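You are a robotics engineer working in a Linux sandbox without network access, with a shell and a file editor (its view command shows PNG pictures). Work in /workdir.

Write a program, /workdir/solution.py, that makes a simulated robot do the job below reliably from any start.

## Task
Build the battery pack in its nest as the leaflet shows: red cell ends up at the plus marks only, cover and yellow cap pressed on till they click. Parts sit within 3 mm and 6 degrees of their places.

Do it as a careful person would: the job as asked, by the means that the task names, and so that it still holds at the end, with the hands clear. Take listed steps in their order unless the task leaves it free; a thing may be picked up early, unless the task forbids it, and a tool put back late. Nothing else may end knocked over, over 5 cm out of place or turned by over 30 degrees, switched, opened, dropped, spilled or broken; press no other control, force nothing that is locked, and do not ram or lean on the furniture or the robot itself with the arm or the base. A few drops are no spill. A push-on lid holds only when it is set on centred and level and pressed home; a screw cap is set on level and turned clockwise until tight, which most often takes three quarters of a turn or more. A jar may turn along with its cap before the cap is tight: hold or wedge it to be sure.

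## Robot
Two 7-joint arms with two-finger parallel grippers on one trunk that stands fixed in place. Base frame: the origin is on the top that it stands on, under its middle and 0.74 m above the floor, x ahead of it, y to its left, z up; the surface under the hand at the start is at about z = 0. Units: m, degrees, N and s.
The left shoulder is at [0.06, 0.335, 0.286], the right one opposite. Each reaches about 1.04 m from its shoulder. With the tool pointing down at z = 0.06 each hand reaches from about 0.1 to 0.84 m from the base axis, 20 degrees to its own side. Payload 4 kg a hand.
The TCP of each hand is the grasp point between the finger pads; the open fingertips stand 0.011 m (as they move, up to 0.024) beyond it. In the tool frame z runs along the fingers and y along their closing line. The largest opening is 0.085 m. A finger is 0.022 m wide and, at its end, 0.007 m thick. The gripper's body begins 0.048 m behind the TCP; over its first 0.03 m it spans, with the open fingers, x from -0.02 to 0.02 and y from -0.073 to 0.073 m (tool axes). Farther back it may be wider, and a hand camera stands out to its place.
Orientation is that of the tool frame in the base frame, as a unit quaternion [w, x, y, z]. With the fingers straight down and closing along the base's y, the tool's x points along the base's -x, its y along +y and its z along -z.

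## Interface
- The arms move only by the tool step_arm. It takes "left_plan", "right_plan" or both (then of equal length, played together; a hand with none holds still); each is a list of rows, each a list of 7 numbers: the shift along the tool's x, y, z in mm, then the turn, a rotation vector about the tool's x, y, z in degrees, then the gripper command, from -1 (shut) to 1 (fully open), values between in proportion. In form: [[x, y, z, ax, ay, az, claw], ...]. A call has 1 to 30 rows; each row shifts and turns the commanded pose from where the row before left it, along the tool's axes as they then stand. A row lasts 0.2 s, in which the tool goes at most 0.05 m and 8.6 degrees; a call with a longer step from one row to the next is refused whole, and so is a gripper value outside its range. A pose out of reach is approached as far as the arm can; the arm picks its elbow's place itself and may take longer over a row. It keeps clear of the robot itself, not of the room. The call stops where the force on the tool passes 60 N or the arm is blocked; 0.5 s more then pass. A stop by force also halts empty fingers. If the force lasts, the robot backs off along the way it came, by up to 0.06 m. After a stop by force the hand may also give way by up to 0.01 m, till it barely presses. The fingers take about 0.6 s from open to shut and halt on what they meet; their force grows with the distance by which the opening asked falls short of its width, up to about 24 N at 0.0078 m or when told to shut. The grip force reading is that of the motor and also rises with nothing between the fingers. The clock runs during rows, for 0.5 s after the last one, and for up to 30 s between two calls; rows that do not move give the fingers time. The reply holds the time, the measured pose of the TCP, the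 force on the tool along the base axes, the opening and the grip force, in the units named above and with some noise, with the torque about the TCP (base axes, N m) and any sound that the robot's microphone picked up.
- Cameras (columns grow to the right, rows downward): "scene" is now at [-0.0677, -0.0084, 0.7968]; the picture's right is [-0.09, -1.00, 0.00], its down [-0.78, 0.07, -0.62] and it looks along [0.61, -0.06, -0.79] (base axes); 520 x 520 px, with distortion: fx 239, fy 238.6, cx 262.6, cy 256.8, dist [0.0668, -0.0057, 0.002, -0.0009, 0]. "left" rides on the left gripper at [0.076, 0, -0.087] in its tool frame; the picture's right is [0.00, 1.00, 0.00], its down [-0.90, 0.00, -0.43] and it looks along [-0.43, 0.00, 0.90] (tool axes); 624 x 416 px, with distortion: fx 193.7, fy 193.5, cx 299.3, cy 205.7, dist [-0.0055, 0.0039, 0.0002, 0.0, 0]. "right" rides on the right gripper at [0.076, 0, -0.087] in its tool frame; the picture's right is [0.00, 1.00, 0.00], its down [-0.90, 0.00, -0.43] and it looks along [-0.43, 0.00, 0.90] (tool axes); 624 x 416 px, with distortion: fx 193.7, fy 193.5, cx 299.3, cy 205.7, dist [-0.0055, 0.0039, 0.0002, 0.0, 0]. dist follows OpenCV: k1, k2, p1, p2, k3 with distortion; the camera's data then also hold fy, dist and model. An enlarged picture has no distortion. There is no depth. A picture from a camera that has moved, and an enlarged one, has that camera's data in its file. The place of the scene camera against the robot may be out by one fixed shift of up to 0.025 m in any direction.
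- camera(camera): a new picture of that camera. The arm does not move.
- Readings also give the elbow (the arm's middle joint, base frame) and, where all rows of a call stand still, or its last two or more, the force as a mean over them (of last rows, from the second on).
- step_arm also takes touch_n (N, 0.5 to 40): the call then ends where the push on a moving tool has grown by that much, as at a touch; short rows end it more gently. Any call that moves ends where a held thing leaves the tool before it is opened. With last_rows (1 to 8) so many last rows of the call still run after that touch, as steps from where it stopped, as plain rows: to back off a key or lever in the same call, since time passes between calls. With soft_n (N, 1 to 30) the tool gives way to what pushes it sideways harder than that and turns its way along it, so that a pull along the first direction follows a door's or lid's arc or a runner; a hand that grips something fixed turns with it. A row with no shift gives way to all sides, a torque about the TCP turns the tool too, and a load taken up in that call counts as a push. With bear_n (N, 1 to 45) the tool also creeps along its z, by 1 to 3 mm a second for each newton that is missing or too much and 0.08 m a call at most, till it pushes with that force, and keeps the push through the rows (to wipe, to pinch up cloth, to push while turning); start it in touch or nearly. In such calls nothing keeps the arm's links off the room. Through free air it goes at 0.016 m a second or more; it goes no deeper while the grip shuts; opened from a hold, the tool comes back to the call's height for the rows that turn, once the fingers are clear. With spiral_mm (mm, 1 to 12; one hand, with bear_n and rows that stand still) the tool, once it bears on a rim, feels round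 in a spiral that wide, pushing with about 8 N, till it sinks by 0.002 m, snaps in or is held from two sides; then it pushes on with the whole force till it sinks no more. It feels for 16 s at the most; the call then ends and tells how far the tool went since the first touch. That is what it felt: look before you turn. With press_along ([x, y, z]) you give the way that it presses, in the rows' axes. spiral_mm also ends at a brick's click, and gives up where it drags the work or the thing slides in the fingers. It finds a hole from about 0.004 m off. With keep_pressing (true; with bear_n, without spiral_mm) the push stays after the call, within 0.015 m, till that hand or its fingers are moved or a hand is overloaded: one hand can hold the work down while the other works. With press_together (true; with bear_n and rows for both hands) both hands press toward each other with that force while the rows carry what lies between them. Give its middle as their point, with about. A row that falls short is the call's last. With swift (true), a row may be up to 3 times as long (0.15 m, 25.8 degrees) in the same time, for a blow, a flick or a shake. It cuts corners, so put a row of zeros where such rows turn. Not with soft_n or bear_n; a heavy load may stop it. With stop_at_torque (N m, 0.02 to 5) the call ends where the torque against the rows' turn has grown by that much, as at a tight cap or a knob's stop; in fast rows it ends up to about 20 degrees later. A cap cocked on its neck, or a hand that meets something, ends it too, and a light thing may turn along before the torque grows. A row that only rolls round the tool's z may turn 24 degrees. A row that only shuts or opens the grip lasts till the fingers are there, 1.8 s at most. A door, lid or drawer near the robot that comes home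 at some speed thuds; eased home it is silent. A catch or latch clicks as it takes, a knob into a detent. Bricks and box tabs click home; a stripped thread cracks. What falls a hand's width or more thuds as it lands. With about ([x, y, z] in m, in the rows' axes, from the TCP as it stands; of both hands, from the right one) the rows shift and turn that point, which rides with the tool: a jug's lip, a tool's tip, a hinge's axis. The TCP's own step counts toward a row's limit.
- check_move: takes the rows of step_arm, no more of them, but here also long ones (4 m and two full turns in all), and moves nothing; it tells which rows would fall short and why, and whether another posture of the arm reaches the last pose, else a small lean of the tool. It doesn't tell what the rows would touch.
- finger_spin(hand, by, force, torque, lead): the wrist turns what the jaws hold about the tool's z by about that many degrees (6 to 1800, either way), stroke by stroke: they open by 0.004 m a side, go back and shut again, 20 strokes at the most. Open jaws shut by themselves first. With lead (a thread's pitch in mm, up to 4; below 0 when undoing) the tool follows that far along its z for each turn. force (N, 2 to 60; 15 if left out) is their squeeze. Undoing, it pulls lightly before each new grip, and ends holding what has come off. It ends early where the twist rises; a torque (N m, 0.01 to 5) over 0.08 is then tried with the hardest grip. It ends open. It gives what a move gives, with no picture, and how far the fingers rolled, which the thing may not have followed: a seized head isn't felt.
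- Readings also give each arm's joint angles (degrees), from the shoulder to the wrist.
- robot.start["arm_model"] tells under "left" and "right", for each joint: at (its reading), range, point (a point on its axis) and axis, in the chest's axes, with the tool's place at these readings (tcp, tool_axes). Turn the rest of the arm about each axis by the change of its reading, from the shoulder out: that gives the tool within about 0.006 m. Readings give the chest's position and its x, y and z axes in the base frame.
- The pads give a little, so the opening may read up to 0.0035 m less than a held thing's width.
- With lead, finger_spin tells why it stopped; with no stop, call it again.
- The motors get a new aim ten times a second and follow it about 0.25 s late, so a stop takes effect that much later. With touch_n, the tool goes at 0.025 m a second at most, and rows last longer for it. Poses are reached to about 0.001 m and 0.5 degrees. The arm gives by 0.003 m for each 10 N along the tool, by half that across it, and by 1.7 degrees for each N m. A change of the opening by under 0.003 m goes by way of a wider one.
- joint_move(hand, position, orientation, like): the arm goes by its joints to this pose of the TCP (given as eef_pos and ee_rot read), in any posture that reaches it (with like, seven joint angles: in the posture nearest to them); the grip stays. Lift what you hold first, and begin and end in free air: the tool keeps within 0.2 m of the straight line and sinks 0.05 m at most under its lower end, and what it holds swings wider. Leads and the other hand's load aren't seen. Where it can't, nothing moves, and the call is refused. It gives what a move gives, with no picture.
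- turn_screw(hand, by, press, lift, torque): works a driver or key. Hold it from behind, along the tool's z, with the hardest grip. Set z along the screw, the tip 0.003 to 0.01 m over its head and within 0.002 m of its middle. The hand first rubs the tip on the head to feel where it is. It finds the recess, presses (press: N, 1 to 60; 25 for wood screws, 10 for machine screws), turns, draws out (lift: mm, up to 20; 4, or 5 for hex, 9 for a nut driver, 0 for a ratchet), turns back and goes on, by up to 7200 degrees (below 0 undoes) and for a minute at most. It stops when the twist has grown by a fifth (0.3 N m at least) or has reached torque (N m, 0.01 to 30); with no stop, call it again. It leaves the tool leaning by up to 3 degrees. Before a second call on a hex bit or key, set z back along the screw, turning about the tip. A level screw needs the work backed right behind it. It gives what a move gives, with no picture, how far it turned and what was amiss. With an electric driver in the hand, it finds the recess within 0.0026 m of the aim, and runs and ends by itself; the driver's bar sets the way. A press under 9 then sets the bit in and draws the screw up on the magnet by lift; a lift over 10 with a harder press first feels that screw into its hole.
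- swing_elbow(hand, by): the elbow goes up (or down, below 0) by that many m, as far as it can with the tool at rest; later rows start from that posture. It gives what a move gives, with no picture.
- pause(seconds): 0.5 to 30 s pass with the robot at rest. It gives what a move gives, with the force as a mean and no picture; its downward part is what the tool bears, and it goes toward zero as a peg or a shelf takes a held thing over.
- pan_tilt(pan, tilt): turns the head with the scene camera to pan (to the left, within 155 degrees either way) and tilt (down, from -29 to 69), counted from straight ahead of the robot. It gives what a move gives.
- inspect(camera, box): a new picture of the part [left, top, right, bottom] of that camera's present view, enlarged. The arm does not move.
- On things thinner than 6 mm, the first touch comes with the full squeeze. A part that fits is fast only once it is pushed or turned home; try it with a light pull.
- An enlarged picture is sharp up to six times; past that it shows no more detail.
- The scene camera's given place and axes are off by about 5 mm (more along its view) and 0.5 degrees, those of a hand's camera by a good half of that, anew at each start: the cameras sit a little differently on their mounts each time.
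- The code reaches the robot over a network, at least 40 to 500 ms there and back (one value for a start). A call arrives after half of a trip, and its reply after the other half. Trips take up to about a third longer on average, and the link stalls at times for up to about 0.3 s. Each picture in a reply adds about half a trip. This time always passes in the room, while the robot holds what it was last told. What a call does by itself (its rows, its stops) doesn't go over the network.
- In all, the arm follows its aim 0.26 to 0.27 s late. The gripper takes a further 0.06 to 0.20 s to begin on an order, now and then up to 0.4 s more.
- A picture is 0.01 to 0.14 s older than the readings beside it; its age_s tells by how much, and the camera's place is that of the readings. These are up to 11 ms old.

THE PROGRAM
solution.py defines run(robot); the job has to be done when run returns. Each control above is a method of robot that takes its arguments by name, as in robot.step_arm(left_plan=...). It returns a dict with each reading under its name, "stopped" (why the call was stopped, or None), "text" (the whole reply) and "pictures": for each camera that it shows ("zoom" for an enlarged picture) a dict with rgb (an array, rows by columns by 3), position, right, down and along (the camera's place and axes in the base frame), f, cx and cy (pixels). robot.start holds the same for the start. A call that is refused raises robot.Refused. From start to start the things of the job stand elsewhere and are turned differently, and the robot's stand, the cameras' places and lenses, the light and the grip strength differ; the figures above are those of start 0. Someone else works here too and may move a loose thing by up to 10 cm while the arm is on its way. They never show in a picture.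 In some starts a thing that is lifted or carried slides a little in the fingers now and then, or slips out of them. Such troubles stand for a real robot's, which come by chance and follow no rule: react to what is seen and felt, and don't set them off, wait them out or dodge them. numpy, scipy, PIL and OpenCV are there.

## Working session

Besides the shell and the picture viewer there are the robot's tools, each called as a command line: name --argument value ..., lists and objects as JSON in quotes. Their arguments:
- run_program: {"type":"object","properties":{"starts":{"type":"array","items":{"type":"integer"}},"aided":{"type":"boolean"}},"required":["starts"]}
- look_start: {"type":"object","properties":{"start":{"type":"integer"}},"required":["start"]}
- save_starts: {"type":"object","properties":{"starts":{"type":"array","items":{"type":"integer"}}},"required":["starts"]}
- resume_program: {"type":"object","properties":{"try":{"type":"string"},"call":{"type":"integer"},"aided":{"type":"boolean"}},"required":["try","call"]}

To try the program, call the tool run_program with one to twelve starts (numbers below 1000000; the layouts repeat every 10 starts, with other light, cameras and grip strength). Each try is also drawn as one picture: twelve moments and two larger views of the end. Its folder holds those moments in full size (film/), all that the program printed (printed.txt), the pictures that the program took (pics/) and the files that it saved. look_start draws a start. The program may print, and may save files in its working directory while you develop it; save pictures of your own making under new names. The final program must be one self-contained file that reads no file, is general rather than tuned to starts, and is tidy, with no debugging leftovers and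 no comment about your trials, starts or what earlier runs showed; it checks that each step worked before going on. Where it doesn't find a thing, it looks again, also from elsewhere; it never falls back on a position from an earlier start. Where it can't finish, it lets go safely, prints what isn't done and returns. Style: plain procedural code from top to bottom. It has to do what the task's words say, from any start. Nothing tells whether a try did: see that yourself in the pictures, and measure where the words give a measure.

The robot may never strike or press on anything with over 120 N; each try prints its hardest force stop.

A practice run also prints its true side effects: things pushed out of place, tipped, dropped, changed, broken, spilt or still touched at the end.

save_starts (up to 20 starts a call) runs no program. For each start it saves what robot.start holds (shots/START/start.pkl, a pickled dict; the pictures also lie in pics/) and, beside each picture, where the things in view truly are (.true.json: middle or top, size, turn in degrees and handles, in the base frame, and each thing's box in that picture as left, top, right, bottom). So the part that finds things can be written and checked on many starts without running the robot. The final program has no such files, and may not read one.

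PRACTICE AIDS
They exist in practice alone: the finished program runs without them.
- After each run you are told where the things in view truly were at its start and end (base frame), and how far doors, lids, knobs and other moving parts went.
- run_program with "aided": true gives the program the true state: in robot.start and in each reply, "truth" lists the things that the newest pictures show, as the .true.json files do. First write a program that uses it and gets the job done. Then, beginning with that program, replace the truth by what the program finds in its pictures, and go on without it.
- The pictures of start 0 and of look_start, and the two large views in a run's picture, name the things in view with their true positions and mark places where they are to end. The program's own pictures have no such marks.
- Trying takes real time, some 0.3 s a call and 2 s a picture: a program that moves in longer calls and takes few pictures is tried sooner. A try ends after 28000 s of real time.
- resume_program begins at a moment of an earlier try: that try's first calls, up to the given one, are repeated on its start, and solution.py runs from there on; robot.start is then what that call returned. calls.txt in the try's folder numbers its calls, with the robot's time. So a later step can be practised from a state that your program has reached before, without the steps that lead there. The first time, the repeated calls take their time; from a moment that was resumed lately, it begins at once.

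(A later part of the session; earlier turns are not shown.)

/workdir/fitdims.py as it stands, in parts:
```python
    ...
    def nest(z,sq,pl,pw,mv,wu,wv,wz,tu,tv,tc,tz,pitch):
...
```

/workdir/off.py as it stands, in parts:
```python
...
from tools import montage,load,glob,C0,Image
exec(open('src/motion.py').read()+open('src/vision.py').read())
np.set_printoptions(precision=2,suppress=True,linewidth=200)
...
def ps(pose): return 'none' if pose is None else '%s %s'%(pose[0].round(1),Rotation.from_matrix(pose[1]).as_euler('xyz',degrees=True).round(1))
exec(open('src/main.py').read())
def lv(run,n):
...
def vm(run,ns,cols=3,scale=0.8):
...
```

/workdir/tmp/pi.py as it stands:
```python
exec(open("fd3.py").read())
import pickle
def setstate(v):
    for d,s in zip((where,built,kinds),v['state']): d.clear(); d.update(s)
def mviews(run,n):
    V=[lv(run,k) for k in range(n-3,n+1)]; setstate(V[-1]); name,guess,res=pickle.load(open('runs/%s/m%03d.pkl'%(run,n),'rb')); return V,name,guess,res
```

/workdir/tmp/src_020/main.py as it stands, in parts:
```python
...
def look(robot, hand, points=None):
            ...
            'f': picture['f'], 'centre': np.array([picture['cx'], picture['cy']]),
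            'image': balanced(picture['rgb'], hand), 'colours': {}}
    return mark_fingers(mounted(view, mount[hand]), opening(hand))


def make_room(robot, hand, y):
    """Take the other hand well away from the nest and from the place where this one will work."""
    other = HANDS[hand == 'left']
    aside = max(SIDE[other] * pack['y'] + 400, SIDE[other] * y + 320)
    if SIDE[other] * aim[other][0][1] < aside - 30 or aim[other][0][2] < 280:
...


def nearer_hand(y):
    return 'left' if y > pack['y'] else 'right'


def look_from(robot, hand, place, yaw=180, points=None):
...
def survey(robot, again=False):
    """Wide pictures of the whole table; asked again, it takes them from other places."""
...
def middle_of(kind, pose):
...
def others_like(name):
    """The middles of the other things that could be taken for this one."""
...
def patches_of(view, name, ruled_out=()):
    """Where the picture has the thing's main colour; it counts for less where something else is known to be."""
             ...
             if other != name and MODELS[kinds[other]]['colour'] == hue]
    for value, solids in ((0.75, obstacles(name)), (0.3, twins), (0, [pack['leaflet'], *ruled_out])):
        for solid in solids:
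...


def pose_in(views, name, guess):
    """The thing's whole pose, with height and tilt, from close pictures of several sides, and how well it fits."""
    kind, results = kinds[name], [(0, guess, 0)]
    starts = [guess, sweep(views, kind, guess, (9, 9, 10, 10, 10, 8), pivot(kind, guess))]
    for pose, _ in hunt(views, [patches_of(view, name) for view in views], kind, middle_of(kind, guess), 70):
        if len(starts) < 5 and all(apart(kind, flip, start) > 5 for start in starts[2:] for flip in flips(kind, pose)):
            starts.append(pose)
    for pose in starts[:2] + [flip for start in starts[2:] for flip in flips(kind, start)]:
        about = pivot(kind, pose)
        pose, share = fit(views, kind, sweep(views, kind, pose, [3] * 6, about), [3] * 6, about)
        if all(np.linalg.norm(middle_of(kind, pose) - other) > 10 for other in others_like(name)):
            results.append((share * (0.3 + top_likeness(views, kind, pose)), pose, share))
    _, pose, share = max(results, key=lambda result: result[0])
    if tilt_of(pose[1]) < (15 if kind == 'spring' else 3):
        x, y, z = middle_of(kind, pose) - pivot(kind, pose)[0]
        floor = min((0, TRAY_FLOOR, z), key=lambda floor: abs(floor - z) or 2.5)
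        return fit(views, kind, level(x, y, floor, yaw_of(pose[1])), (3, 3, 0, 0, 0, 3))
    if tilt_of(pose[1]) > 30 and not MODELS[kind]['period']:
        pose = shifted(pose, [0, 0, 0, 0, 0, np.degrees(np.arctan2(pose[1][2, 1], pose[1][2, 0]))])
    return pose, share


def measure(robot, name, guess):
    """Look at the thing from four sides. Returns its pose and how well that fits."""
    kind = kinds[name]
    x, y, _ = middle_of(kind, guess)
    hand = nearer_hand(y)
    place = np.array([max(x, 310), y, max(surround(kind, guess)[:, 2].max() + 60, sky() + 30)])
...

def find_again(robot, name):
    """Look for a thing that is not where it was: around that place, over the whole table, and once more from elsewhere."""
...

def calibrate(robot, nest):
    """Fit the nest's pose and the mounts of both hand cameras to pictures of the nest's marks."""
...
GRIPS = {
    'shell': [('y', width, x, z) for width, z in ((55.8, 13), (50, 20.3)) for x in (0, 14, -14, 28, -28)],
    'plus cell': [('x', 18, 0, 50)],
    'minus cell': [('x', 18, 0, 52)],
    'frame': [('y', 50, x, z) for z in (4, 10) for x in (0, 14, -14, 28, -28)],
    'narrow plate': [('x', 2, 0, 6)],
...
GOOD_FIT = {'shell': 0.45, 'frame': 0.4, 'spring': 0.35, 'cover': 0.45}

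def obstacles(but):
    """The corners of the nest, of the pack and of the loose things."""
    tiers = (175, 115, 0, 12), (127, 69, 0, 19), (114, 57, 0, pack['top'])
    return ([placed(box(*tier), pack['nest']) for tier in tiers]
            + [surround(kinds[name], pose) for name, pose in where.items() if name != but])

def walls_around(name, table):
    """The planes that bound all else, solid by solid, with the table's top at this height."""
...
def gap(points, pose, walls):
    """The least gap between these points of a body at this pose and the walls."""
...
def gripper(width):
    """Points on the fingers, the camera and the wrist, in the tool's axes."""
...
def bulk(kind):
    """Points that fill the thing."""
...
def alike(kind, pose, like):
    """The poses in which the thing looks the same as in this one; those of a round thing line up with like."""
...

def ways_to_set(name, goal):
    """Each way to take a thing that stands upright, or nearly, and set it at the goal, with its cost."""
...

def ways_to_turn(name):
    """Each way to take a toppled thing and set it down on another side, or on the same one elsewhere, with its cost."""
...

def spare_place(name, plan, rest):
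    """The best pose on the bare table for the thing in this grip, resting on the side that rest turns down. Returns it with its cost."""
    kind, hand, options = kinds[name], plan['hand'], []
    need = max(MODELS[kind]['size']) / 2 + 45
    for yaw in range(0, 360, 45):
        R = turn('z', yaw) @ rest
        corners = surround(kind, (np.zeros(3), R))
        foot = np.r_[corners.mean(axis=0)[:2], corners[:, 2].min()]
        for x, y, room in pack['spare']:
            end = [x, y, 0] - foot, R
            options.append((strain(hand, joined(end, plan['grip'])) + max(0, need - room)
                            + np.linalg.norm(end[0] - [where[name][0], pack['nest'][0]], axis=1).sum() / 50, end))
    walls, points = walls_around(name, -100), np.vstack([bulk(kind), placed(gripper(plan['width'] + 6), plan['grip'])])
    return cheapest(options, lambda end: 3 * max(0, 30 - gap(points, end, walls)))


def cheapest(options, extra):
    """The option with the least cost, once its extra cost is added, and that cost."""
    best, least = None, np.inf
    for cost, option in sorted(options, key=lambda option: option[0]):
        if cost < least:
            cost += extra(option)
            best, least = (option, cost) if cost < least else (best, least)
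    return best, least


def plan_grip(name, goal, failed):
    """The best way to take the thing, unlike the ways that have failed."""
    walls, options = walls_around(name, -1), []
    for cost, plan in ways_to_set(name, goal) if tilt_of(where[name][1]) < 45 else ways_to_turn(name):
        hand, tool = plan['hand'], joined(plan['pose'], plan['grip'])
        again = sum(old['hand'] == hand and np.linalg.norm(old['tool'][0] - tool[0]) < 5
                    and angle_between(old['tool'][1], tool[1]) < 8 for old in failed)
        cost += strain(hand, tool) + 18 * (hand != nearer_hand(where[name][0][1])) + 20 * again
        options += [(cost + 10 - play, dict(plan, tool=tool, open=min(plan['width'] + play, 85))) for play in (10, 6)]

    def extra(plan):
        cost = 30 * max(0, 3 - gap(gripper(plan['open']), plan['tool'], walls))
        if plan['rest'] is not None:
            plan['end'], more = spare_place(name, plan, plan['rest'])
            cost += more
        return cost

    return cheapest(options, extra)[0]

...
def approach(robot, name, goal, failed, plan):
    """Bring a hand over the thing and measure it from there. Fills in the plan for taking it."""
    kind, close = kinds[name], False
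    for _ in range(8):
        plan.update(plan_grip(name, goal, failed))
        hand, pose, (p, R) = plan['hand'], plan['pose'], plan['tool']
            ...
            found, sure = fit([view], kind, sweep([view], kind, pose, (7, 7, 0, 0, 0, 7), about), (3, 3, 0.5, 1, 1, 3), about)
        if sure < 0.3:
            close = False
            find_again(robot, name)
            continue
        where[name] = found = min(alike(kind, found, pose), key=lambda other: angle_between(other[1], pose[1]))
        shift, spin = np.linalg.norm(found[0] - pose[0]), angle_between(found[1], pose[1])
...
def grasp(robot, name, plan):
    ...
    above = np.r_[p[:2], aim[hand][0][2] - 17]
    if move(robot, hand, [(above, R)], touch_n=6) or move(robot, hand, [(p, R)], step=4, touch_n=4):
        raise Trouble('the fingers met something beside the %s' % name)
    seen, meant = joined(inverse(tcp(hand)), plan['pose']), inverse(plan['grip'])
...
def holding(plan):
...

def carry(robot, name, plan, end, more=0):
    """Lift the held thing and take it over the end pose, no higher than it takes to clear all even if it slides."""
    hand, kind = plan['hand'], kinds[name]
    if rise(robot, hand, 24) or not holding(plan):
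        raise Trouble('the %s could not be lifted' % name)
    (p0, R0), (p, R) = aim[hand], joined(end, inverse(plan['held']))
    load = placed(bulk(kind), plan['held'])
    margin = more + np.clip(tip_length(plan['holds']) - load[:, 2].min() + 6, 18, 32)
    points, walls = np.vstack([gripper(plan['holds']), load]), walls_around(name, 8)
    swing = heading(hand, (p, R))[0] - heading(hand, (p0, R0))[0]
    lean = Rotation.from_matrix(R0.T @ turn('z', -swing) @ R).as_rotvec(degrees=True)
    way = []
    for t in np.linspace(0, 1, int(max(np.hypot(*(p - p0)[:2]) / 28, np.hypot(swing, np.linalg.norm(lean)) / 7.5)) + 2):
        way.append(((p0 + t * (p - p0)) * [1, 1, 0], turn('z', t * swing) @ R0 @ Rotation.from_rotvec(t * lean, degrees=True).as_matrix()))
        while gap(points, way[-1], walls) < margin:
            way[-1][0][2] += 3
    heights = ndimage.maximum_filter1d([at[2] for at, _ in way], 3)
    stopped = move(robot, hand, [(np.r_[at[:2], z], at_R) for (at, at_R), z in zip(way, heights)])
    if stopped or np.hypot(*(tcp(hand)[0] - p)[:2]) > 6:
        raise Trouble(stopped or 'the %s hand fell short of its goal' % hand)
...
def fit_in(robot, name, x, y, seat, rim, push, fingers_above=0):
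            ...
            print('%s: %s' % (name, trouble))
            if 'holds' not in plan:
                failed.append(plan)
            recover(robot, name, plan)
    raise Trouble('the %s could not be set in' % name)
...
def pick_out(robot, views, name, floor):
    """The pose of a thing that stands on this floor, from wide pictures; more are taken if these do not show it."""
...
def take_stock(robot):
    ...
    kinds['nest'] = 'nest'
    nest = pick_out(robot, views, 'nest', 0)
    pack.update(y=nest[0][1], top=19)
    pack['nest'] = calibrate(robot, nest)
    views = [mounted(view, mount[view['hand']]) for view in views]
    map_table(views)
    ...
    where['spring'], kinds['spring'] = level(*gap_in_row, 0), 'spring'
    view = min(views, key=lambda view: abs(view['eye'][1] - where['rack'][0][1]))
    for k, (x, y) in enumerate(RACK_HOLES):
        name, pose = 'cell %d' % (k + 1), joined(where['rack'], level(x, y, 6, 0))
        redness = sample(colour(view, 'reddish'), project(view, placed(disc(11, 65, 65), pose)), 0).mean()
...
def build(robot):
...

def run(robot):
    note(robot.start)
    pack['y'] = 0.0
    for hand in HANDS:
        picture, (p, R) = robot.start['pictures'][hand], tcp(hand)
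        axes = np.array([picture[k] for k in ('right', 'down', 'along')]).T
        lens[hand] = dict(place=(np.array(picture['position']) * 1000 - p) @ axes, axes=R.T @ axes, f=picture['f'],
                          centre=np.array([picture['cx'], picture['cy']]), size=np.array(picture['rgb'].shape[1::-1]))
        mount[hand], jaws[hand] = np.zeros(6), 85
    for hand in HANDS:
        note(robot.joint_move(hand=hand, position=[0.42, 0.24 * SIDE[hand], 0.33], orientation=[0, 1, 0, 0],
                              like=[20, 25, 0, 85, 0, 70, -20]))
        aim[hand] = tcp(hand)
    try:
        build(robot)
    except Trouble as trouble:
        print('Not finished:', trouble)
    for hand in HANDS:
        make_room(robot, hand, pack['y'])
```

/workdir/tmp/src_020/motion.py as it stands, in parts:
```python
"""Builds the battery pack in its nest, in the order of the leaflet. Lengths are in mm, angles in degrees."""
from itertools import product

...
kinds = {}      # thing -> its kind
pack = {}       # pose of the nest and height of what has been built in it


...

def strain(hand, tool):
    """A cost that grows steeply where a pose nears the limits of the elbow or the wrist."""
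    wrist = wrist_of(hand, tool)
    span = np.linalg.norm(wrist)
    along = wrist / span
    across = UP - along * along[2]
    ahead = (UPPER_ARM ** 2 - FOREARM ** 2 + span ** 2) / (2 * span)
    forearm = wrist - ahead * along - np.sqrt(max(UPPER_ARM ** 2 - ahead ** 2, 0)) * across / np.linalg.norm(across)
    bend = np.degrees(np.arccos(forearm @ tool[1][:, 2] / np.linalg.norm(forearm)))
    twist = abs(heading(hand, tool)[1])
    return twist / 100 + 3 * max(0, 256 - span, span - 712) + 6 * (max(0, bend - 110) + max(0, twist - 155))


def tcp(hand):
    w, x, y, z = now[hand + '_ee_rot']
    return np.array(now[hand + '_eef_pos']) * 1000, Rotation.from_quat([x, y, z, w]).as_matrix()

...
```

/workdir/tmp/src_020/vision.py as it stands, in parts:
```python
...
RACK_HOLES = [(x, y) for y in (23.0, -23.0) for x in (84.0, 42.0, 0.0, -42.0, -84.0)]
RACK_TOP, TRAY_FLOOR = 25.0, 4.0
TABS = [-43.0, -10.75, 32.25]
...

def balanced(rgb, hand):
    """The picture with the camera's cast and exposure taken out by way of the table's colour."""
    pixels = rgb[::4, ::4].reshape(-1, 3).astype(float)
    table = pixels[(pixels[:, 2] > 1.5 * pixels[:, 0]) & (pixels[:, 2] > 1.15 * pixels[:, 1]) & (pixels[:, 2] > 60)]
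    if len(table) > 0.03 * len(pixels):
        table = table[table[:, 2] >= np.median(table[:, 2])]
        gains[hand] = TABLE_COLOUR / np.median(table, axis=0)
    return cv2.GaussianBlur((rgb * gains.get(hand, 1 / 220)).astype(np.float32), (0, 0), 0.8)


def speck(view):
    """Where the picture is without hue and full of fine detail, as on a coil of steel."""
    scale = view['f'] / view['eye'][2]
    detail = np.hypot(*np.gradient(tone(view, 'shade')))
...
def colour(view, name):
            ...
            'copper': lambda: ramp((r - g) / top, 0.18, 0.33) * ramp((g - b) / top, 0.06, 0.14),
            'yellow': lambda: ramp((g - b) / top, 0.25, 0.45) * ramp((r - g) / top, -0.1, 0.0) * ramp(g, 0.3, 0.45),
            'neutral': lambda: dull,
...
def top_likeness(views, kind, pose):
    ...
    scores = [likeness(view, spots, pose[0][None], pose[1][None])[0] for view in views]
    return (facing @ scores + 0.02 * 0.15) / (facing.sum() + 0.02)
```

```bash
cd /workdir && sed 's/\. / /g; s/\.\]/]/g; s/  */ /g; s/right //' runs/021_start0/log.txt | cut -c1-200
```

```text
home left t 7 J [-16 9 1 92 0 79 17] swivel -0 elbow [126 355 704] twist -16 strain 0 span 516
home t 16 J [-16 9 2 92 -0 79 18] swivel 0 elbow [ 125 -355 700] twist 16 strain 0 span 517
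swing 0 t 20 J [ 15 28 -11 102 8 50 -6] swivel 6 elbow [ 252 -282 659] twist -0 strain 0 span 468
swing -130 t 25 J [ 38 28 22 103 -12 51 -117] swivel -10 elbow [ 220 -212 656] twist -130 strain 1 span 468
swing -43 t 28 J [ 22 27 -1 103 1 50 -43] swivel 1 elbow [ 239 -264 659] twist -43 strain 0 span 469
swing 43 t 32 J [ 7 29 -23 102 15 51 30] swivel 13 elbow [ 263 -311 653] twist 43 strain 0 span 469
swing 130 t 35 J [ -8 36 -48 102 31 57 102] swivel 28 elbow [ 302 -372 629] twist 130 strain 1 span 468
swing 0 t 40 J [ 14 28 -12 102 8 50 -6] swivel 7 elbow [ 252 -286 656] twist 0 strain 0 span 468
swing 0 t 43 J [-22 27 4 102 -2 50 3] swivel -1 elbow [ 238 -407 659] twist 0 strain 0 span 469
swing -130 t 48 J [ 2 31 38 103 -23 54 -107] swivel -19 elbow [ 277 -333 645] twist -130 strain 1 span 468
swing -43 t 52 J [-13 28 16 102 -9 51 -34] swivel -7 elbow [ 252 -382 655] twist -43 strain 0 span 469
swing 43 t 55 J [-30 28 -9 102 5 51 39] swivel 5 elbow [ 228 -435 656] twist 43 strain 0 span 469
swing 130 t 58 J [-45 31 -31 101 20 53 112] swivel 17 elbow [ 209 -487 646] twist 130 strain 1 span 469
swing 0 t 63 J [-22 28 3 102 -2 51 2] swivel -1 elbow [ 238 -408 660] twist -0 strain 0 span 469
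swing 0 t 66 J [ -8 7 -7 134 2 39 -1] swivel 1 elbow [ 110 -343 701] twist -0 strain 0 span 305
swing -130 t 71 J [ 7 7 10 134 -2 39 -126] swivel -1 elbow [ 112 -330 702] twist -130 strain 1 span 305
swing -43 t 74 J [ -2 7 -0 134 0 39 -42] swivel 0 elbow [ 111 -337 703] twist -43 strain 0 span 304
swing 43 t 78 J [-12 7 -11 134 2 39 42] swivel 2 elbow [ 110 -345 701] twist 43 strain 0 span 303
swing 130 t 81 J [-22 8 -23 133 5 39 126] swivel 4 elbow [ 114 -358 703] twist 130 strain 1 span 304
swing 0 t 86 J [ -6 7 -5 133 1 39 0] swivel 1 elbow [ 113 -342 704] twist 0 strain 0 span 306
up t 87 J [ -6 7 -5 133 1 39 0] swivel 1 elbow [ 113 -342 704] twist 0 strain 0 span 306
level t 93 J [-11 40 -44 87 30 65 140] swivel 30 elbow [ 321 -392 610] twist 164 strain 56 span 534
lean az 0 s 0 t 95 J [ 3 66 -31 36 14 118 156] swivel 30 elbow [ 443 -318 458] twist 169 strain 126 span 698
 up t 97 J [ 9 64 -5 37 -4 117 166] swivel 7 elbow [ 434 -274 472] twist 169 strain 125 span 698
level t 103 J [ 40 37 41 89 -26 64 7] swivel -24 elbow [ 260 -174 622] twist -16 strain 0 span 535
lean az 0 s 180 t 105 J [ 16 63 17 39 -19 117 -5] swivel -13 elbow [ 425 -233 473] twist -11 strain 36 span 696
 up t 106 J [ 16 63 17 39 -19 117 -5] swivel -13 elbow [ 425 -233 473] twist -11 strain 36 span 696
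level t 110 J [ 41 37 43 89 -28 65 -81] swivel -26 elbow [ 263 -167 619] twist -105 strain 1 span 535
lean az 90 s 0 t 113 J [ 61 60 56 72 -4 82 -106] swivel -47 elbow [246 -10 490] twist -127 strain 1 span 607
 up t 115 J [ 46 52 22 71 21 84 -126] swivel -17 elbow [293 -91 544] twist -126 strain 1 span 606
level t 122 J [ 32 34 26 88 164 -61 -91] swivel -15 elbow [ 266 -211 633] twist 74 strain 1 span 536
lean az 90 s 180 t 124 J [ 63 63 62 72 171 -82 -102] swivel -53 elbow [239 1 473] twist 54 strain 1 span 606
 up t 125 J [ 62 62 60 72 173 -82 -103] swivel -50 elbow [240 -2 483] twist 54 strain 1 span 606
level t 129 J [ 55 53 79 90 127 -81 -152] swivel -59 elbow [265 -56 531] twist -16 strain 0 span 536
lean az 180 s 0 t 132 J [ 80 51 86 134 65 -39 -99] swivel -56 elbow [131 -6 546] twist -28 strain 0 span 313
 up t 137 J [ 47 24 26 133 -27 -18 3] swivel -10 elbow [ 183 -210 670] twist -28 strain 0 span 313
level t 143 J [-22 66 -90 86 66 92 116] swivel 76 elbow [ 407 -484 465] twist 164 strain 58 span 536
lean az 180 s 180 t 145 J [-23 57 -83 131 113 79 64] swivel 60 elbow [ 374 -477 523] twist 152 strain 2 span 311
 up t 148 J [ 3 26 -30 132 120 36 41] swivel 14 elbow [ 240 -323 664] twist 152 strain 2 span 312
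level t 152 J [ -5 37 -34 87 22 63 56] swivel 21 elbow [ 307 -357 624] twist 74 strain 1 span 535
lean az 270 s 0 t 155 J [-43 55 -58 94 -1 49 91] swivel 45 elbow [ 304 -565 534] twist 100 strain 1 span 498
 up t 157 J [-20 40 -15 95 -41 60 124] swivel 10 elbow [ 314 -427 606] twist 100 strain 1 span 498
level t 164 J [ 10 33 -8 88 -175 -60 71] swivel 6 elbow [ 284 -298 641] twist -106 strain 1 span 535
lean az 270 s 180 t 167 J [ -45 58 -63 94 -175 -49 85] swivel 50 elbow [ 304 -583 517] twist -80 strain 1 span 498
 up t 168 J [ -45 58 -63 94 -175 -49 85] swivel 50 elbow [ 304 -583 517] twist -80 strain 1 span 498
```

```bash
cd /workdir && python - <<'E'
import re,glob,collections,numpy as np
S=collections.defaultdict(list); A=collections.defaultdict(list)
for f in sorted(glob.glob('runs/019_*/log.txt')+glob.glob('runs/020_*/log.txt')):
    fresh=False
    for l in open(f):
        m=re.match(r'(\w[\w ]*) call \d+ t ',l)
        if m: fresh=True; name=re.sub(r' \d+|other ','',m[1])
        if 'RETRY' in l or 'INJECT' in l: fresh=False
        m=re.match(r'  locate v(\d+) ([a-z ]+) \[.*\] (\S+)$',l)
        if m and int(m[1])>12 and fresh: S[m[2]].append(float(m[3]))
        m=re.match(r'  after v.* (\S+)$',l)
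        if m: A[name].append(float(m[1]))
for k,v in S.items(): v=np.sort(v); print(k,len(v),v[:6],'median',np.median(v))
for k,v in A.items(): v=np.sort(v); print('after',k,len(v),v[:4],'median',np.median(v))
E
python -c "
exec(open('off.py').read())
vm('020_start48',[61,62,63,64,69,72],3,0.7)"
```

```text
shell 36 [0.14 0.62 0.67 0.71 0.73 0.73] median 0.795
plus cell 85 [0.78 0.78 0.79 0.79 0.79 0.79] median 0.81
minus cell 53 [0.75 0.77 0.78 0.78 0.78 0.79] median 0.8
frame 13 [0.77 0.8  0.8  0.8  0.86 0.89] median 0.9
narrow plate 25 [0.67 0.68 0.68 0.68 0.68 0.68] median 0.76
wide plate 28 [0.07 0.53 0.55 0.56 0.56 0.57] median 0.615
board 16 [0.   0.03 0.05 0.78 0.87 0.91] median 0.97
spring 37 [0.   0.   0.   0.26 0.28 0.31] median 0.42
button 10 [0.92 0.97 0.97 0.97 0.97 0.98] median 0.975
cover 9 [0.71 0.72 0.74 0.74 0.77 0.78] median 0.77
cap 14 [0.7  0.71 0.74 0.9  0.94 0.95] median 0.95
after shell 18 [0.53 0.54 0.55 0.56] median 0.58
after cell 134 [0.78 0.78 0.78 0.78] median 0.8
after frame 13 [0.6  0.63 0.64 0.65] median 0.72
after narrow plate 13 [0.98 0.98 0.98 0.99] median 1.0
after wide plate 23 [0.71 0.71 0.71 0.71] median 0.98
after board 11 [0.97 0.97 0.97 0.97] median 0.98
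after spring 11 [0.45 0.47 0.48 0.5 ] median 0.53
after button 10 [0.85 0.85 0.88 0.88] median 0.89
after cover 8 [0.56 0.56 0.58 0.58] median 0.585
after cap 9 [0.82 0.83 0.85 0.92] median 0.93
```

View /workdir/tmp/m.png

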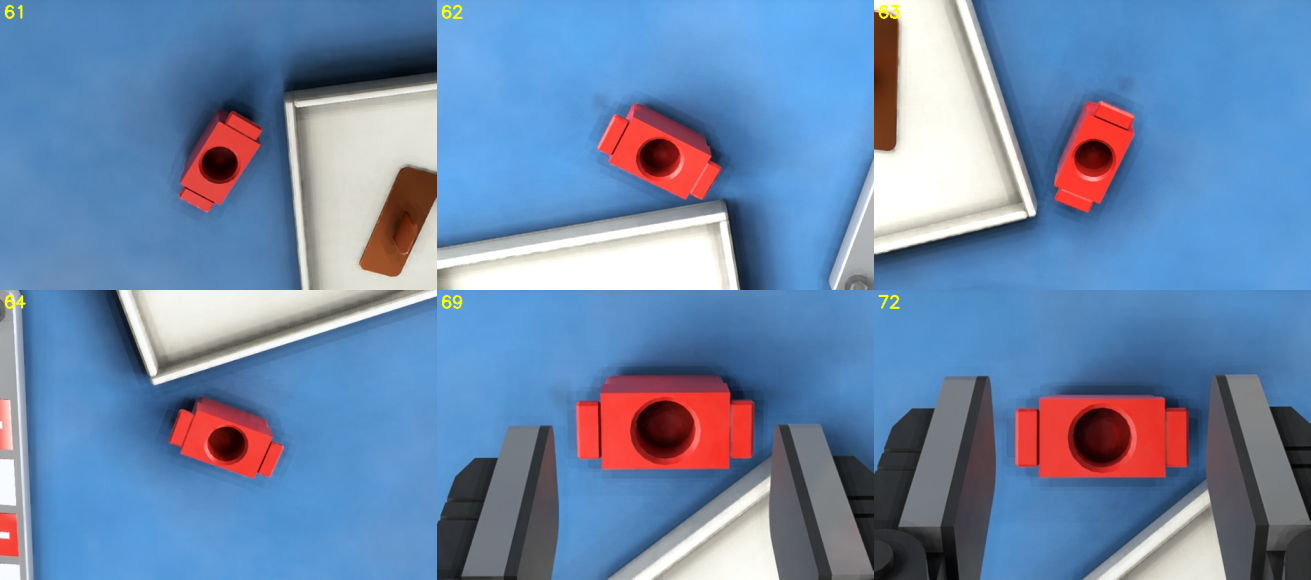

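```bash
cd /workdir && cat > tmp/ed.py <<'E'
import re
def sub(path, old, new, n=1):
    s=open(path).read(); assert s.count(old)>=1, old[:60]; assert n!=1 or s.count(old)==1, ('many',old[:60]); open(path,'w').write(s.replace(old,new))
def func(path, name, new):
    s=open(path).read(); m=re.search(r'^def %s\(.*?(?=^\n\n|\Z)'%name, s, re.S|re.M); assert m, name
    open(path,'w').write(s[:m.start()]+new.strip('\n')+'\n'+s[m.end():])
M,V,A='src/motion.py','src/vision.py','src/main.py'
E
cat > tmp/e1.py <<'E'
exec(open('tmp/ed.py').read())
func(M,'strain','''
def strain(hand, tool):
    """A cost that grows steeply where a pose nears the limits of the elbow or the wrist, or leans so that it draws
    the elbow in toward the leaflet."""
    wrist = wrist_of(hand, tool)
    span = np.linalg.norm(wrist)
    along = wrist / span
    across = UP - along * along[2]
    ahead = (UPPER_ARM ** 2 - FOREARM ** 2 + span ** 2) / (2 * span)
    forearm = wrist - ahead * along - np.sqrt(max(UPPER_ARM ** 2 - ahead ** 2, 0)) * across / np.linalg.norm(across)
    bend = np.degrees(np.arccos(forearm @ tool[1][:, 2] / np.linalg.norm(forearm)))
    twist = abs(heading(hand, tool)[1])
    inward = SIDE[hand] * (wrist[0] * tool[1][1, 2] - wrist[1] * tool[1][0, 2]) / np.hypot(*wrist[:2])
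    return (twist / 100 + 3 * max(0, 256 - span, span - 712) + 6 * (max(0, bend - 110) + max(0, twist - 155))
            + 400 * max(0, inward - 0.35))
''')
func(M,'travel','''
def course(hand, start, end):
    """Poses in small steps from one to the other. A leaning tool is set upright before it swings round."""
    keys = []
    for p, R in (start, end):
        yaw = heading(hand, (p, R))[0]
        keys.append(np.r_[p, yaw, Rotation.from_matrix(upright(yaw).T @ R).as_rotvec(degrees=True)])
    if abs(keys[1][3] - keys[0][3]) > 30 and max(np.linalg.norm(key[4:]) for key in keys) > 20:
        keys[1:1] = [np.r_[key[:4], 0, 0, 0] for key in keys]
    steps = [np.linspace(a, b, int(max(np.linalg.norm((b - a)[:3]) / 29, np.linalg.norm((b - a)[3:]) / 7.7)) + 2)[1:]
             for a, b in zip(keys, keys[1:])]
    return [(key[:3], upright(key[3]) @ Rotation.from_rotvec(key[4:], degrees=True).as_matrix()) for key in np.vstack(steps)]


def go_home(robot, hand):
    """Take the arm by its joints to its plain posture, high over its own side of the table."""
    y = SIDE[hand] * np.clip(SIDE[hand] * tcp(hand)[0][1], 240, 440)
    try:
        note(robot.joint_move(hand=hand, position=[0.42, float(y) / 1000, 0.33], orientation=[0, 1, 0, 0],
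                              like=[0, 20, 0, 90, 0, 70, 0]))
    except robot.Refused as refusal:
        raise Trouble(refusal)
    aim[hand] = tcp(hand)


def travel(robot, hand, p, R, height, width=None, slack=6):
    """Rise to the height, cross over and come down to the pose. An arm that has wound itself up goes home first."""
    _, _, upper_roll, _, fore_roll, bend, _ = now[hand + '_joint angles']
    wound = max(abs(upper_roll), abs(fore_roll)) > 70 or bend < 10 or aim[hand][1][2, 2] > -0.8
    if wound and (angle_between(aim[hand][1], R) > 20 or np.linalg.norm(aim[hand][0] - p) > 150):
        rise(robot, hand, 250 - aim[hand][0][2])
        go_home(robot, hand)
    p0, R0 = aim[hand]
    height = max(height, p[2])
    start, end = (np.r_[p0[:2], max(height, p0[2])], R0), (np.r_[p[:2], height], R)
    way = [start] * int(start[0][2] > p0[2] + 1) + course(hand, start, end) + [(p, R)] * int(height > p[2])
    stopped = move(robot, hand, way, width)
    if stopped:
        raise Trouble(stopped)
    if np.linalg.norm(tcp(hand)[0] - p) > slack:
        raise Trouble('the %s hand fell short of its goal' % hand)
''')
sub(M,"pack = {}       # pose of the nest and height of what has been built in it","pack = {}       # pose of the nest and height of what has been built in it\nbench = {}      # the table's extent, its bare places and the corners of what is fixed on it")
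func(V,'balanced','''
def balanced(rgb, hand):
    """The picture with the camera's cast and exposure taken out by way of the table's colour. Channels that are
    clipped all count as equally bright."""
    pixels = rgb[::4, ::4].reshape(-1, 3).astype(float)
    table = pixels[(pixels[:, 2] > 1.5 * pixels[:, 0]) & (pixels[:, 2] > 1.15 * pixels[:, 1]) & (pixels[:, 2] > 60)]
    if len(table) > 0.03 * len(pixels):
        table = table[table[:, 2] >= np.median(table[:, 2])]
        gains[hand] = TABLE_COLOUR / np.median(table, axis=0)
    gain = gains.get(hand, np.full(3, 1 / 220))
    image = rgb * (gain + ramp(rgb.astype(float), 225, 254) * (gain.max() - gain))
    return cv2.GaussianBlur(image.astype(np.float32), (0, 0), 0.8)
''')
sub(V,"ramp((g - b) / top, 0.25, 0.45) * ramp((r - g) / top, -0.1, 0.0)","ramp((g - b) / top, 0.18, 0.34) * ramp((r - g) / top, -0.16, -0.06)")
sub(V,"    return (facing @ scores + 0.02 * 0.15) / (facing.sum() + 0.02)","    neutral = 0.85 if kind == 'button' else 0.15    # the button is as red below as above\n    return (facing @ scores + 0.02 * neutral) / (facing.sum() + 0.02)")
s=open(A).read()
for k in ('spare','table','leaflet'): s=s.replace("pack['%s']"%k,"bench['%s']"%k)
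s=s.replace("pack['y'] + 400","pack['nest'][0][1] + 400").replace("y > pack['y']","y > 0")
open(A,'w').write(s)
func(A,'pose_in','''
def pose_in(views, name, guess):
    """The thing's whole pose, with height and tilt, from close pictures of several sides, and how well it fits."""
    kind = kinds[name]

    def refined(pose):
        about = pivot(kind, pose)
        pose, share = fit(views, kind, sweep(views, kind, pose, [3] * 6, about), [3] * 6, about)
        share *= all(np.linalg.norm(middle_of(kind, pose) - other) > 10 for other in others_like(name))
        return share * (0.3 + top_likeness(views, kind, pose)), pose, share

    starts = []
    for pose, _ in hunt(views, [patches_of(view, name) for view in views], kind, middle_of(kind, guess), 70):
        if len(starts) < 3 and all(apart(kind, flip, start) > 5 for start in starts for flip in flips(kind, pose)):
            starts.append(pose)
    starts.append(sweep(views, kind, guess, (9, 9, 10, 10, 10, 8), pivot(kind, guess)))
    results = [refined(guess)] + [refined(flip) for start in starts for flip in flips(kind, start)]
    results += [refined(flip) for flip in flips(kind, max(results, key=lambda result: result[2])[1])]
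    _, pose, share = max(results, key=lambda result: result[0])
    if share and tilt_of(pose[1]) < (15 if kind == 'spring' else 3):
        x, y, z = middle_of(kind, pose) - pivot(kind, pose)[0]
        floor = min((0, TRAY_FLOOR, z), key=lambda floor: abs(floor - z) or 2.5)
        return fit(views, kind, level(x, y, floor, yaw_of(pose[1])), (3, 3, 0, 0, 0, 3))
    if tilt_of(pose[1]) > 30 and not MODELS[kind]['period']:
        pose = shifted(pose, [0, 0, 0, 0, 0, np.degrees(np.arctan2(pose[1][2, 1], pose[1][2, 0]))])
    return pose, share
''')
func(A,'find_again','''
def guesses(robot, name):
    """Poses at which the thing may be: around its last place, over the whole table, and once more as seen from elsewhere."""
    kind, (x, y, _), ruled_out = kinds[name], where[name][0], []
    for stage, (tries, least) in enumerate(((1, 0.5), (3, 0.25), (2, 0.15))):
        views = survey(robot, stage > 1) if stage else [look_from(robot, nearer_hand(y), [max(x - 70, 330), y, 230])]
        for _ in range(tries):
            finds = hunt(views, [patches_of(view, name, ruled_out) for view in views], kind, *bench['table'])
            if not finds or finds[0][1] < least:
                break
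            yield finds[0][0]
            ruled_out.append(surround(kind, finds[0][0], 4))


def find_again(robot, name, hints):
    """Measure the thing at the hints and then at other likely poses, till it is found."""
    for guess in chain(hints, guesses(robot, name)):
        pose, share = measure(robot, name, guess)
        if share > 0.8 * GOOD_FIT.get(kinds[name], 0.6):
            where[name] = pose
            return
    raise Trouble('the %s is not to be found' % name)
''')
sub(M,"from itertools import product","from itertools import chain, product")
func(A,'obstacles','''
def obstacles(but):
    """The corners of the nest, of the rack and of the parts."""
    return bench['fixed'] + [surround(kinds[name], pose) for name, pose in {**where, **built}.items() if name != but]
''')
func(A,'ways_to_set','''
def ways_to_set(kind, pose, goal):
    """Each way to take a thing that stands upright, or nearly, and set it at the goal, with its cost."""
    ends = [goal] if kind == 'spring' else alike(kind, goal, goal)[::1 if MODELS[kind]['period'] else 4]
    poses = alike(kind, pose, goal)
    for rank, (axis, width, x, z) in enumerate(GRIPS[kind]):
        for yaw, lean, hand in product((0, 180) if axis == 'y' else (90, 270), (0, 15, -15, 30, -30), HANDS):
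            R = upright(yaw) @ turn('y', lean)
            tips = np.array([x, 0, z + 11 * abs(R[2, 0])]) + (11 * R[:, 2] * [1, 1, 0] if width > 20 else 0)
            grip = tips - tip_length(width) * R[:, 2], R
            end = min(ends, key=lambda end: strain(hand, joined(end, grip)))
            cost = rank + 0.5 * abs(lean) + strain(hand, joined(end, grip))
            for pose in poses:
                yield cost, dict(hand=hand, pose=pose, grip=grip, width=width, end=end, rest=None)
''')
func(A,'ways_to_turn','''
def turns_left(kind, top):
    """How many times a thing that has this axis up must still be set down on another side, or else what that would cost."""
    return {1: 0, 0: 1 + (abs(np.cross(top, UP)) @ MODELS[kind]['size'] > 79), -1: 2}[top[2]]


def ways_to_turn(kind, pose):
    """Each way to take a toppled thing and set it down on another side, or on the same one elsewhere, with its cost."""
    size, is_round = np.array(MODELS[kind]['size']), not MODELS[kind]['period']
    up = AXES[(AXES @ pose[1][2]).argmax()]
    for ahead, lean, sign, hand in product(AXES[AXES @ up == 0], (0, 35, 45, 55), (1, -1), HANDS):
        closing, top = sign * np.cross(up, ahead), ahead if lean else up
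        width, height, length = abs(closing) @ size, abs(up) @ size, abs(ahead) @ size
        if width > 79 or (is_round and lean and ahead[1]):
            continue
        cos, sin = np.cos(np.radians(lean)), np.sin(np.radians(lean))
        along, rest = -cos * up - sin * ahead, np.array([np.cross(closing, top), closing, top])
        reach = max(length - 20, min(2 + 11 * cos, length - 7.5)) - length / 2
        for shift in [reach] if lean else [0] if length < 40 else [0, 0.3 * length, -0.3 * length]:
            tips = UP * size[2] / 2 + up * (max(height - 20, 2 + 11 * sin) - height / 2) + ahead * shift
            grip = tips - tip_length(width) * along, np.c_[np.cross(closing, along), closing, along]
            yield 60 * turns_left(kind, top) + abs(shift) / 4 * (not lean), dict(hand=hand, pose=pose, grip=grip, width=width, rest=rest)


def rated_grips(name, ways, walls, failed=()):
    """The ways to take the thing, each with two openings of the fingers and with the cost of reaching it."""
    for cost, plan in ways:
        hand, tool = plan['hand'], joined(plan['pose'], plan['grip'])
        again = sum('held' not in old and old['hand'] == hand and np.linalg.norm(old['tool'][0] - tool[0]) < 8
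                    and angle_between(old['tool'][1], tool[1]) < 12 for old in failed)
        cost += strain(hand, tool) + 18 * (hand != nearer_hand(plan['pose'][0][1])) + 40 * again
        for play in (10, 6):
            yield cost + 10 - play, dict(plan, tool=tool, open=min(plan['width'] + play, 85))


def crowding(plan, walls):
    """A cost that grows steeply where the open hand comes near something."""
    return 30 * max(0, 3 - gap(gripper(plan['open']), plan['tool'], walls))
''')
sub(A,"def rated_grips(name, ways, walls, failed=()):","def rated_grips(ways, failed=()):")
sub(A,', or else what that would cost."""','."""')
func(A,'spare_place','''
def spare_place(name, plan, rest):
    """The best pose on the bare table for the thing in this grip, resting on the side that rest turns down, from which
    it can be taken on. Returns it with its cost."""
    kind, hand, options = kinds[name], plan['hand'], []
    need, turns = max(MODELS[kind]['size']) / 2 + 45, turns_left(kind, rest[2])
    for yaw in range(0, 360, 45):
        R = turn('z', yaw) @ rest
        corners = surround(kind, (np.zeros(3), R))
        foot = np.r_[corners.mean(axis=0)[:2], corners[:, 2].min()]
        for x, y, room in bench['spare']:
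            end = [x, y, 0] - foot, R
            way = np.linalg.norm(end[0] - [where[name][0], pack['nest'][0]], axis=1).sum() + 4 * max(0, -SIDE[hand] * y)
            options.append((strain(hand, joined(end, plan['grip'])) + max(0, need - room) + way / 25, end))
    points = placed(gripper(plan['width'] + 6), plan['grip'])
    things, walls = walls_around(name, -100), walls_around(name, -1)

    def extra(end):
        cost = 3 * max(0, 30 - gap(np.vstack([bulk(kind), points]), end, things))
        if turns:
            cost += cheapest(rated_grips(ways_to_turn(kind, end)), lambda plan: crowding(plan, walls))[1] - 60 * (turns - 1)
        return cost

    return (*cheapest(options, extra),)
''')
sub(A,"    return (*cheapest(options, extra),)","    return cheapest(options, extra)")
func(A,'plan_grip','''
def plan_grip(name, goal, failed):
    """The best way to take the thing, unlike the ways that have failed."""
    kind, pose, walls = kinds[name], where[name], walls_around(name, -1)
    ways = ways_to_set(kind, pose, goal) if tilt_of(pose[1]) < 45 else ways_to_turn(kind, pose)
    if tilt_of(pose[1]) < 45:
        return cheapest(rated_grips(ways, failed), lambda plan: crowding(plan, walls))[0]

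    def onward(plan):
        lowest = placed(placed(gripper(plan['open']), plan['grip']), (np.zeros(3), plan['rest']))[:, 2].min()
        plan['end'], cost = spare_place(name, plan, plan['rest'])
        return cost + 30 * max(0, 1 + surround(kind, (np.zeros(3), plan['rest']))[:, 2].min() - lowest)

    return cheapest([(cost + crowding(plan, walls), plan) for cost, plan in rated_grips(ways, failed)], onward)[0]
''')
sub(A,"""    ways = ways_to_set(kind, pose, goal) if tilt_of(pose[1]) < 45 else ways_to_turn(kind, pose)
    if tilt_of(pose[1]) < 45:
        return cheapest(rated_grips(ways, failed), lambda plan: crowding(plan, walls))[0]
""","""    if tilt_of(pose[1]) < 45:
        return cheapest(rated_grips(ways_to_set(kind, pose, goal), failed), lambda plan: crowding(plan, walls))[0]
""")
sub(A,"    return cheapest([(cost + crowding(plan, walls), plan) for cost, plan in rated_grips(ways, failed)], onward)[0]","    options = rated_grips(ways_to_turn(kind, pose), failed)\n    return cheapest([(cost + crowding(plan, walls), plan) for cost, plan in options], onward)[0]")
sub(A,"    kind, close = kinds[name], False\n    for _ in range(8):\n        plan.update(plan_grip(name, goal, failed))",
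"    kind, close, measured = kinds[name], False, False\n    for _ in range(8):\n        plan.update(plan_grip(name, goal, failed))")
sub(A,"""        if sure < 0.3:
            close = False
            find_again(robot, name)
            continue
""","""        if sure < 0.25 or (not measured and (failed or sure < 0.5)):
            find_again(robot, name, [found] * int(sure > 0.25))
            close, measured = False, True
            continue
""")
sub(A,"""    if move(robot, hand, [(above, R)], touch_n=6) or move(robot, hand, [(p, R)], step=4, touch_n=4):
        raise""","""    if not move(robot, hand, [(above, R)], touch_n=6):
        move(robot, hand, [(p, R)], step=4, touch_n=4)
    if np.linalg.norm(tcp(hand)[0] - p) > 7:
        raise""")
func(A,'carry','''
def carry(robot, name, plan, end, more=0):
    """Lift the held thing and take it over the end pose, no higher than it takes to clear all even if it slides."""
    hand, (p, R) = plan['hand'], joined(end, inverse(plan['held']))
    make_room(robot, hand, p[1])
    if rise(robot, hand, 24) or not holding(plan):
        raise Trouble('the %s could not be lifted' % name)
    load = placed(bulk(kinds[name]), plan['held'])
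    margin = more + np.clip(tip_length(plan['holds']) - load[:, 2].min() + 6, 18, 32)
    points, walls = np.vstack([gripper(plan['holds']), load]), walls_around(name, 8)
    way = [(at * [1, 1, 0], at_R) for at, at_R in [aim[hand]] + course(hand, aim[hand], (np.r_[p[:2], aim[hand][0][2]], R))]
    for tool in way:
        while gap(points, tool, walls) < margin:
            tool[0][2] += 3
    heights = ndimage.maximum_filter1d([at[2] for at, _ in way], 3)
    stopped = move(robot, hand, [(np.r_[at[:2], z], at_R) for (at, at_R), z in zip(way, heights)])
    if stopped or np.hypot(*(tcp(hand)[0] - p)[:2]) > 6:
        raise Trouble(stopped or 'the %s hand fell short of its goal' % hand)
''')
sub(A,"""            if 'holds' not in plan:
                failed.append(plan)
""","""            failed.append(plan)
""")
sub(A,"""    pack.update(y=nest[0][1], top=19)
    pack['nest'] = calibrate(robot, nest)
""","""    pack['nest'] = nest
    pack['nest'] = calibrate(robot, nest)
""")
sub(A,"""    nest = pick_out(robot, views, 'nest', 0)
    pack['nest'] = nest
    pack['nest'] = calibrate(robot, nest)
""","""    pack['nest'] = pick_out(robot, views, 'nest', 0)
    pack['nest'] = calibrate(robot, pack['nest'])
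""")
sub(A,"""    view = min(views, key=lambda view: abs(view['eye'][1] - where['rack'][0][1]))
""","""    rack = where.pop('rack')
    bench['fixed'] = [placed(piece, pose) for pose, pieces in ((pack['nest'], NEST_PIECES), (rack, RACK_PIECES)) for piece in pieces]
    view = min(views, key=lambda view: abs(view['eye'][1] - rack[0][1]))
""")
sub(A,"joined(where['rack'], level(x, y, 6, 0))","joined(rack, level(x, y, 6, 0))")
sub(V,"RACK_TOP, TRAY_FLOOR = 25.0, 4.0","NEST_PIECES = [box(175, 115, 0, 8.4), box(12.3, 47.5, 0, 12.8, 74.7), box(127, 69, 0, 19)]\nRACK_PIECES = [box(240, 96, 0, 6), box(214, 94, 0, 25)]\nTRAY_FLOOR = 4.0")
func(A,'run','''
def run(robot):
    note(robot.start)
    pack.update(nest=ORIGIN, top=19)
    for hand in HANDS:
        picture, (p, R) = robot.start['pictures'][hand], tcp(hand)
        axes = np.array([picture[k] for k in ('right', 'down', 'along')]).T
        lens[hand] = dict(place=(np.array(picture['position']) * 1000 - p) @ axes, axes=R.T @ axes, f=picture['f'],
                          centre=np.array([picture['cx'], picture['cy']]), size=np.array(picture['rgb'].shape[1::-1]))
        aim[hand], mount[hand], jaws[hand] = (p, R), np.zeros(6), 85
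    try:
        for hand in HANDS:
            go_home(robot, hand)
        build(robot)
    except Trouble as trouble:
        print('Not finished:', trouble)
    for hand in HANDS:
        move(robot, hand, [(np.r_[aim[hand][0][:2], max(aim[hand][0][2], 260)], aim[hand][1])], width=85)
''')
E
python tmp/e1.py && grep -n "RACK_TOP\|pack\['y'\]" src/*.py off.py fd3.py; python -c "
exec(open('tmp/pi.py').read())
v=lv('020_start40',58); w=lv('020_start40',61); rack=v['state'][0]['rack']
ims=[]
for u in (v,lv('020_start40',59),lv('020_start40',60),w):
    im=u['rgb'].copy()
    for P in RACK_PIECES:
        Q=placed(P,rack); cv2.polylines(im,[(cv2.convexHull(project(u,Q[Q[:,2]>1]).astype(np.float32))*16).astype(np.int32)],True,(255,0,255),1,cv2.LINE_AA,4)
    ims.append(im)
montage(ims,'tmp/m.png',2,0.9)"
```

```text
(no output)
```

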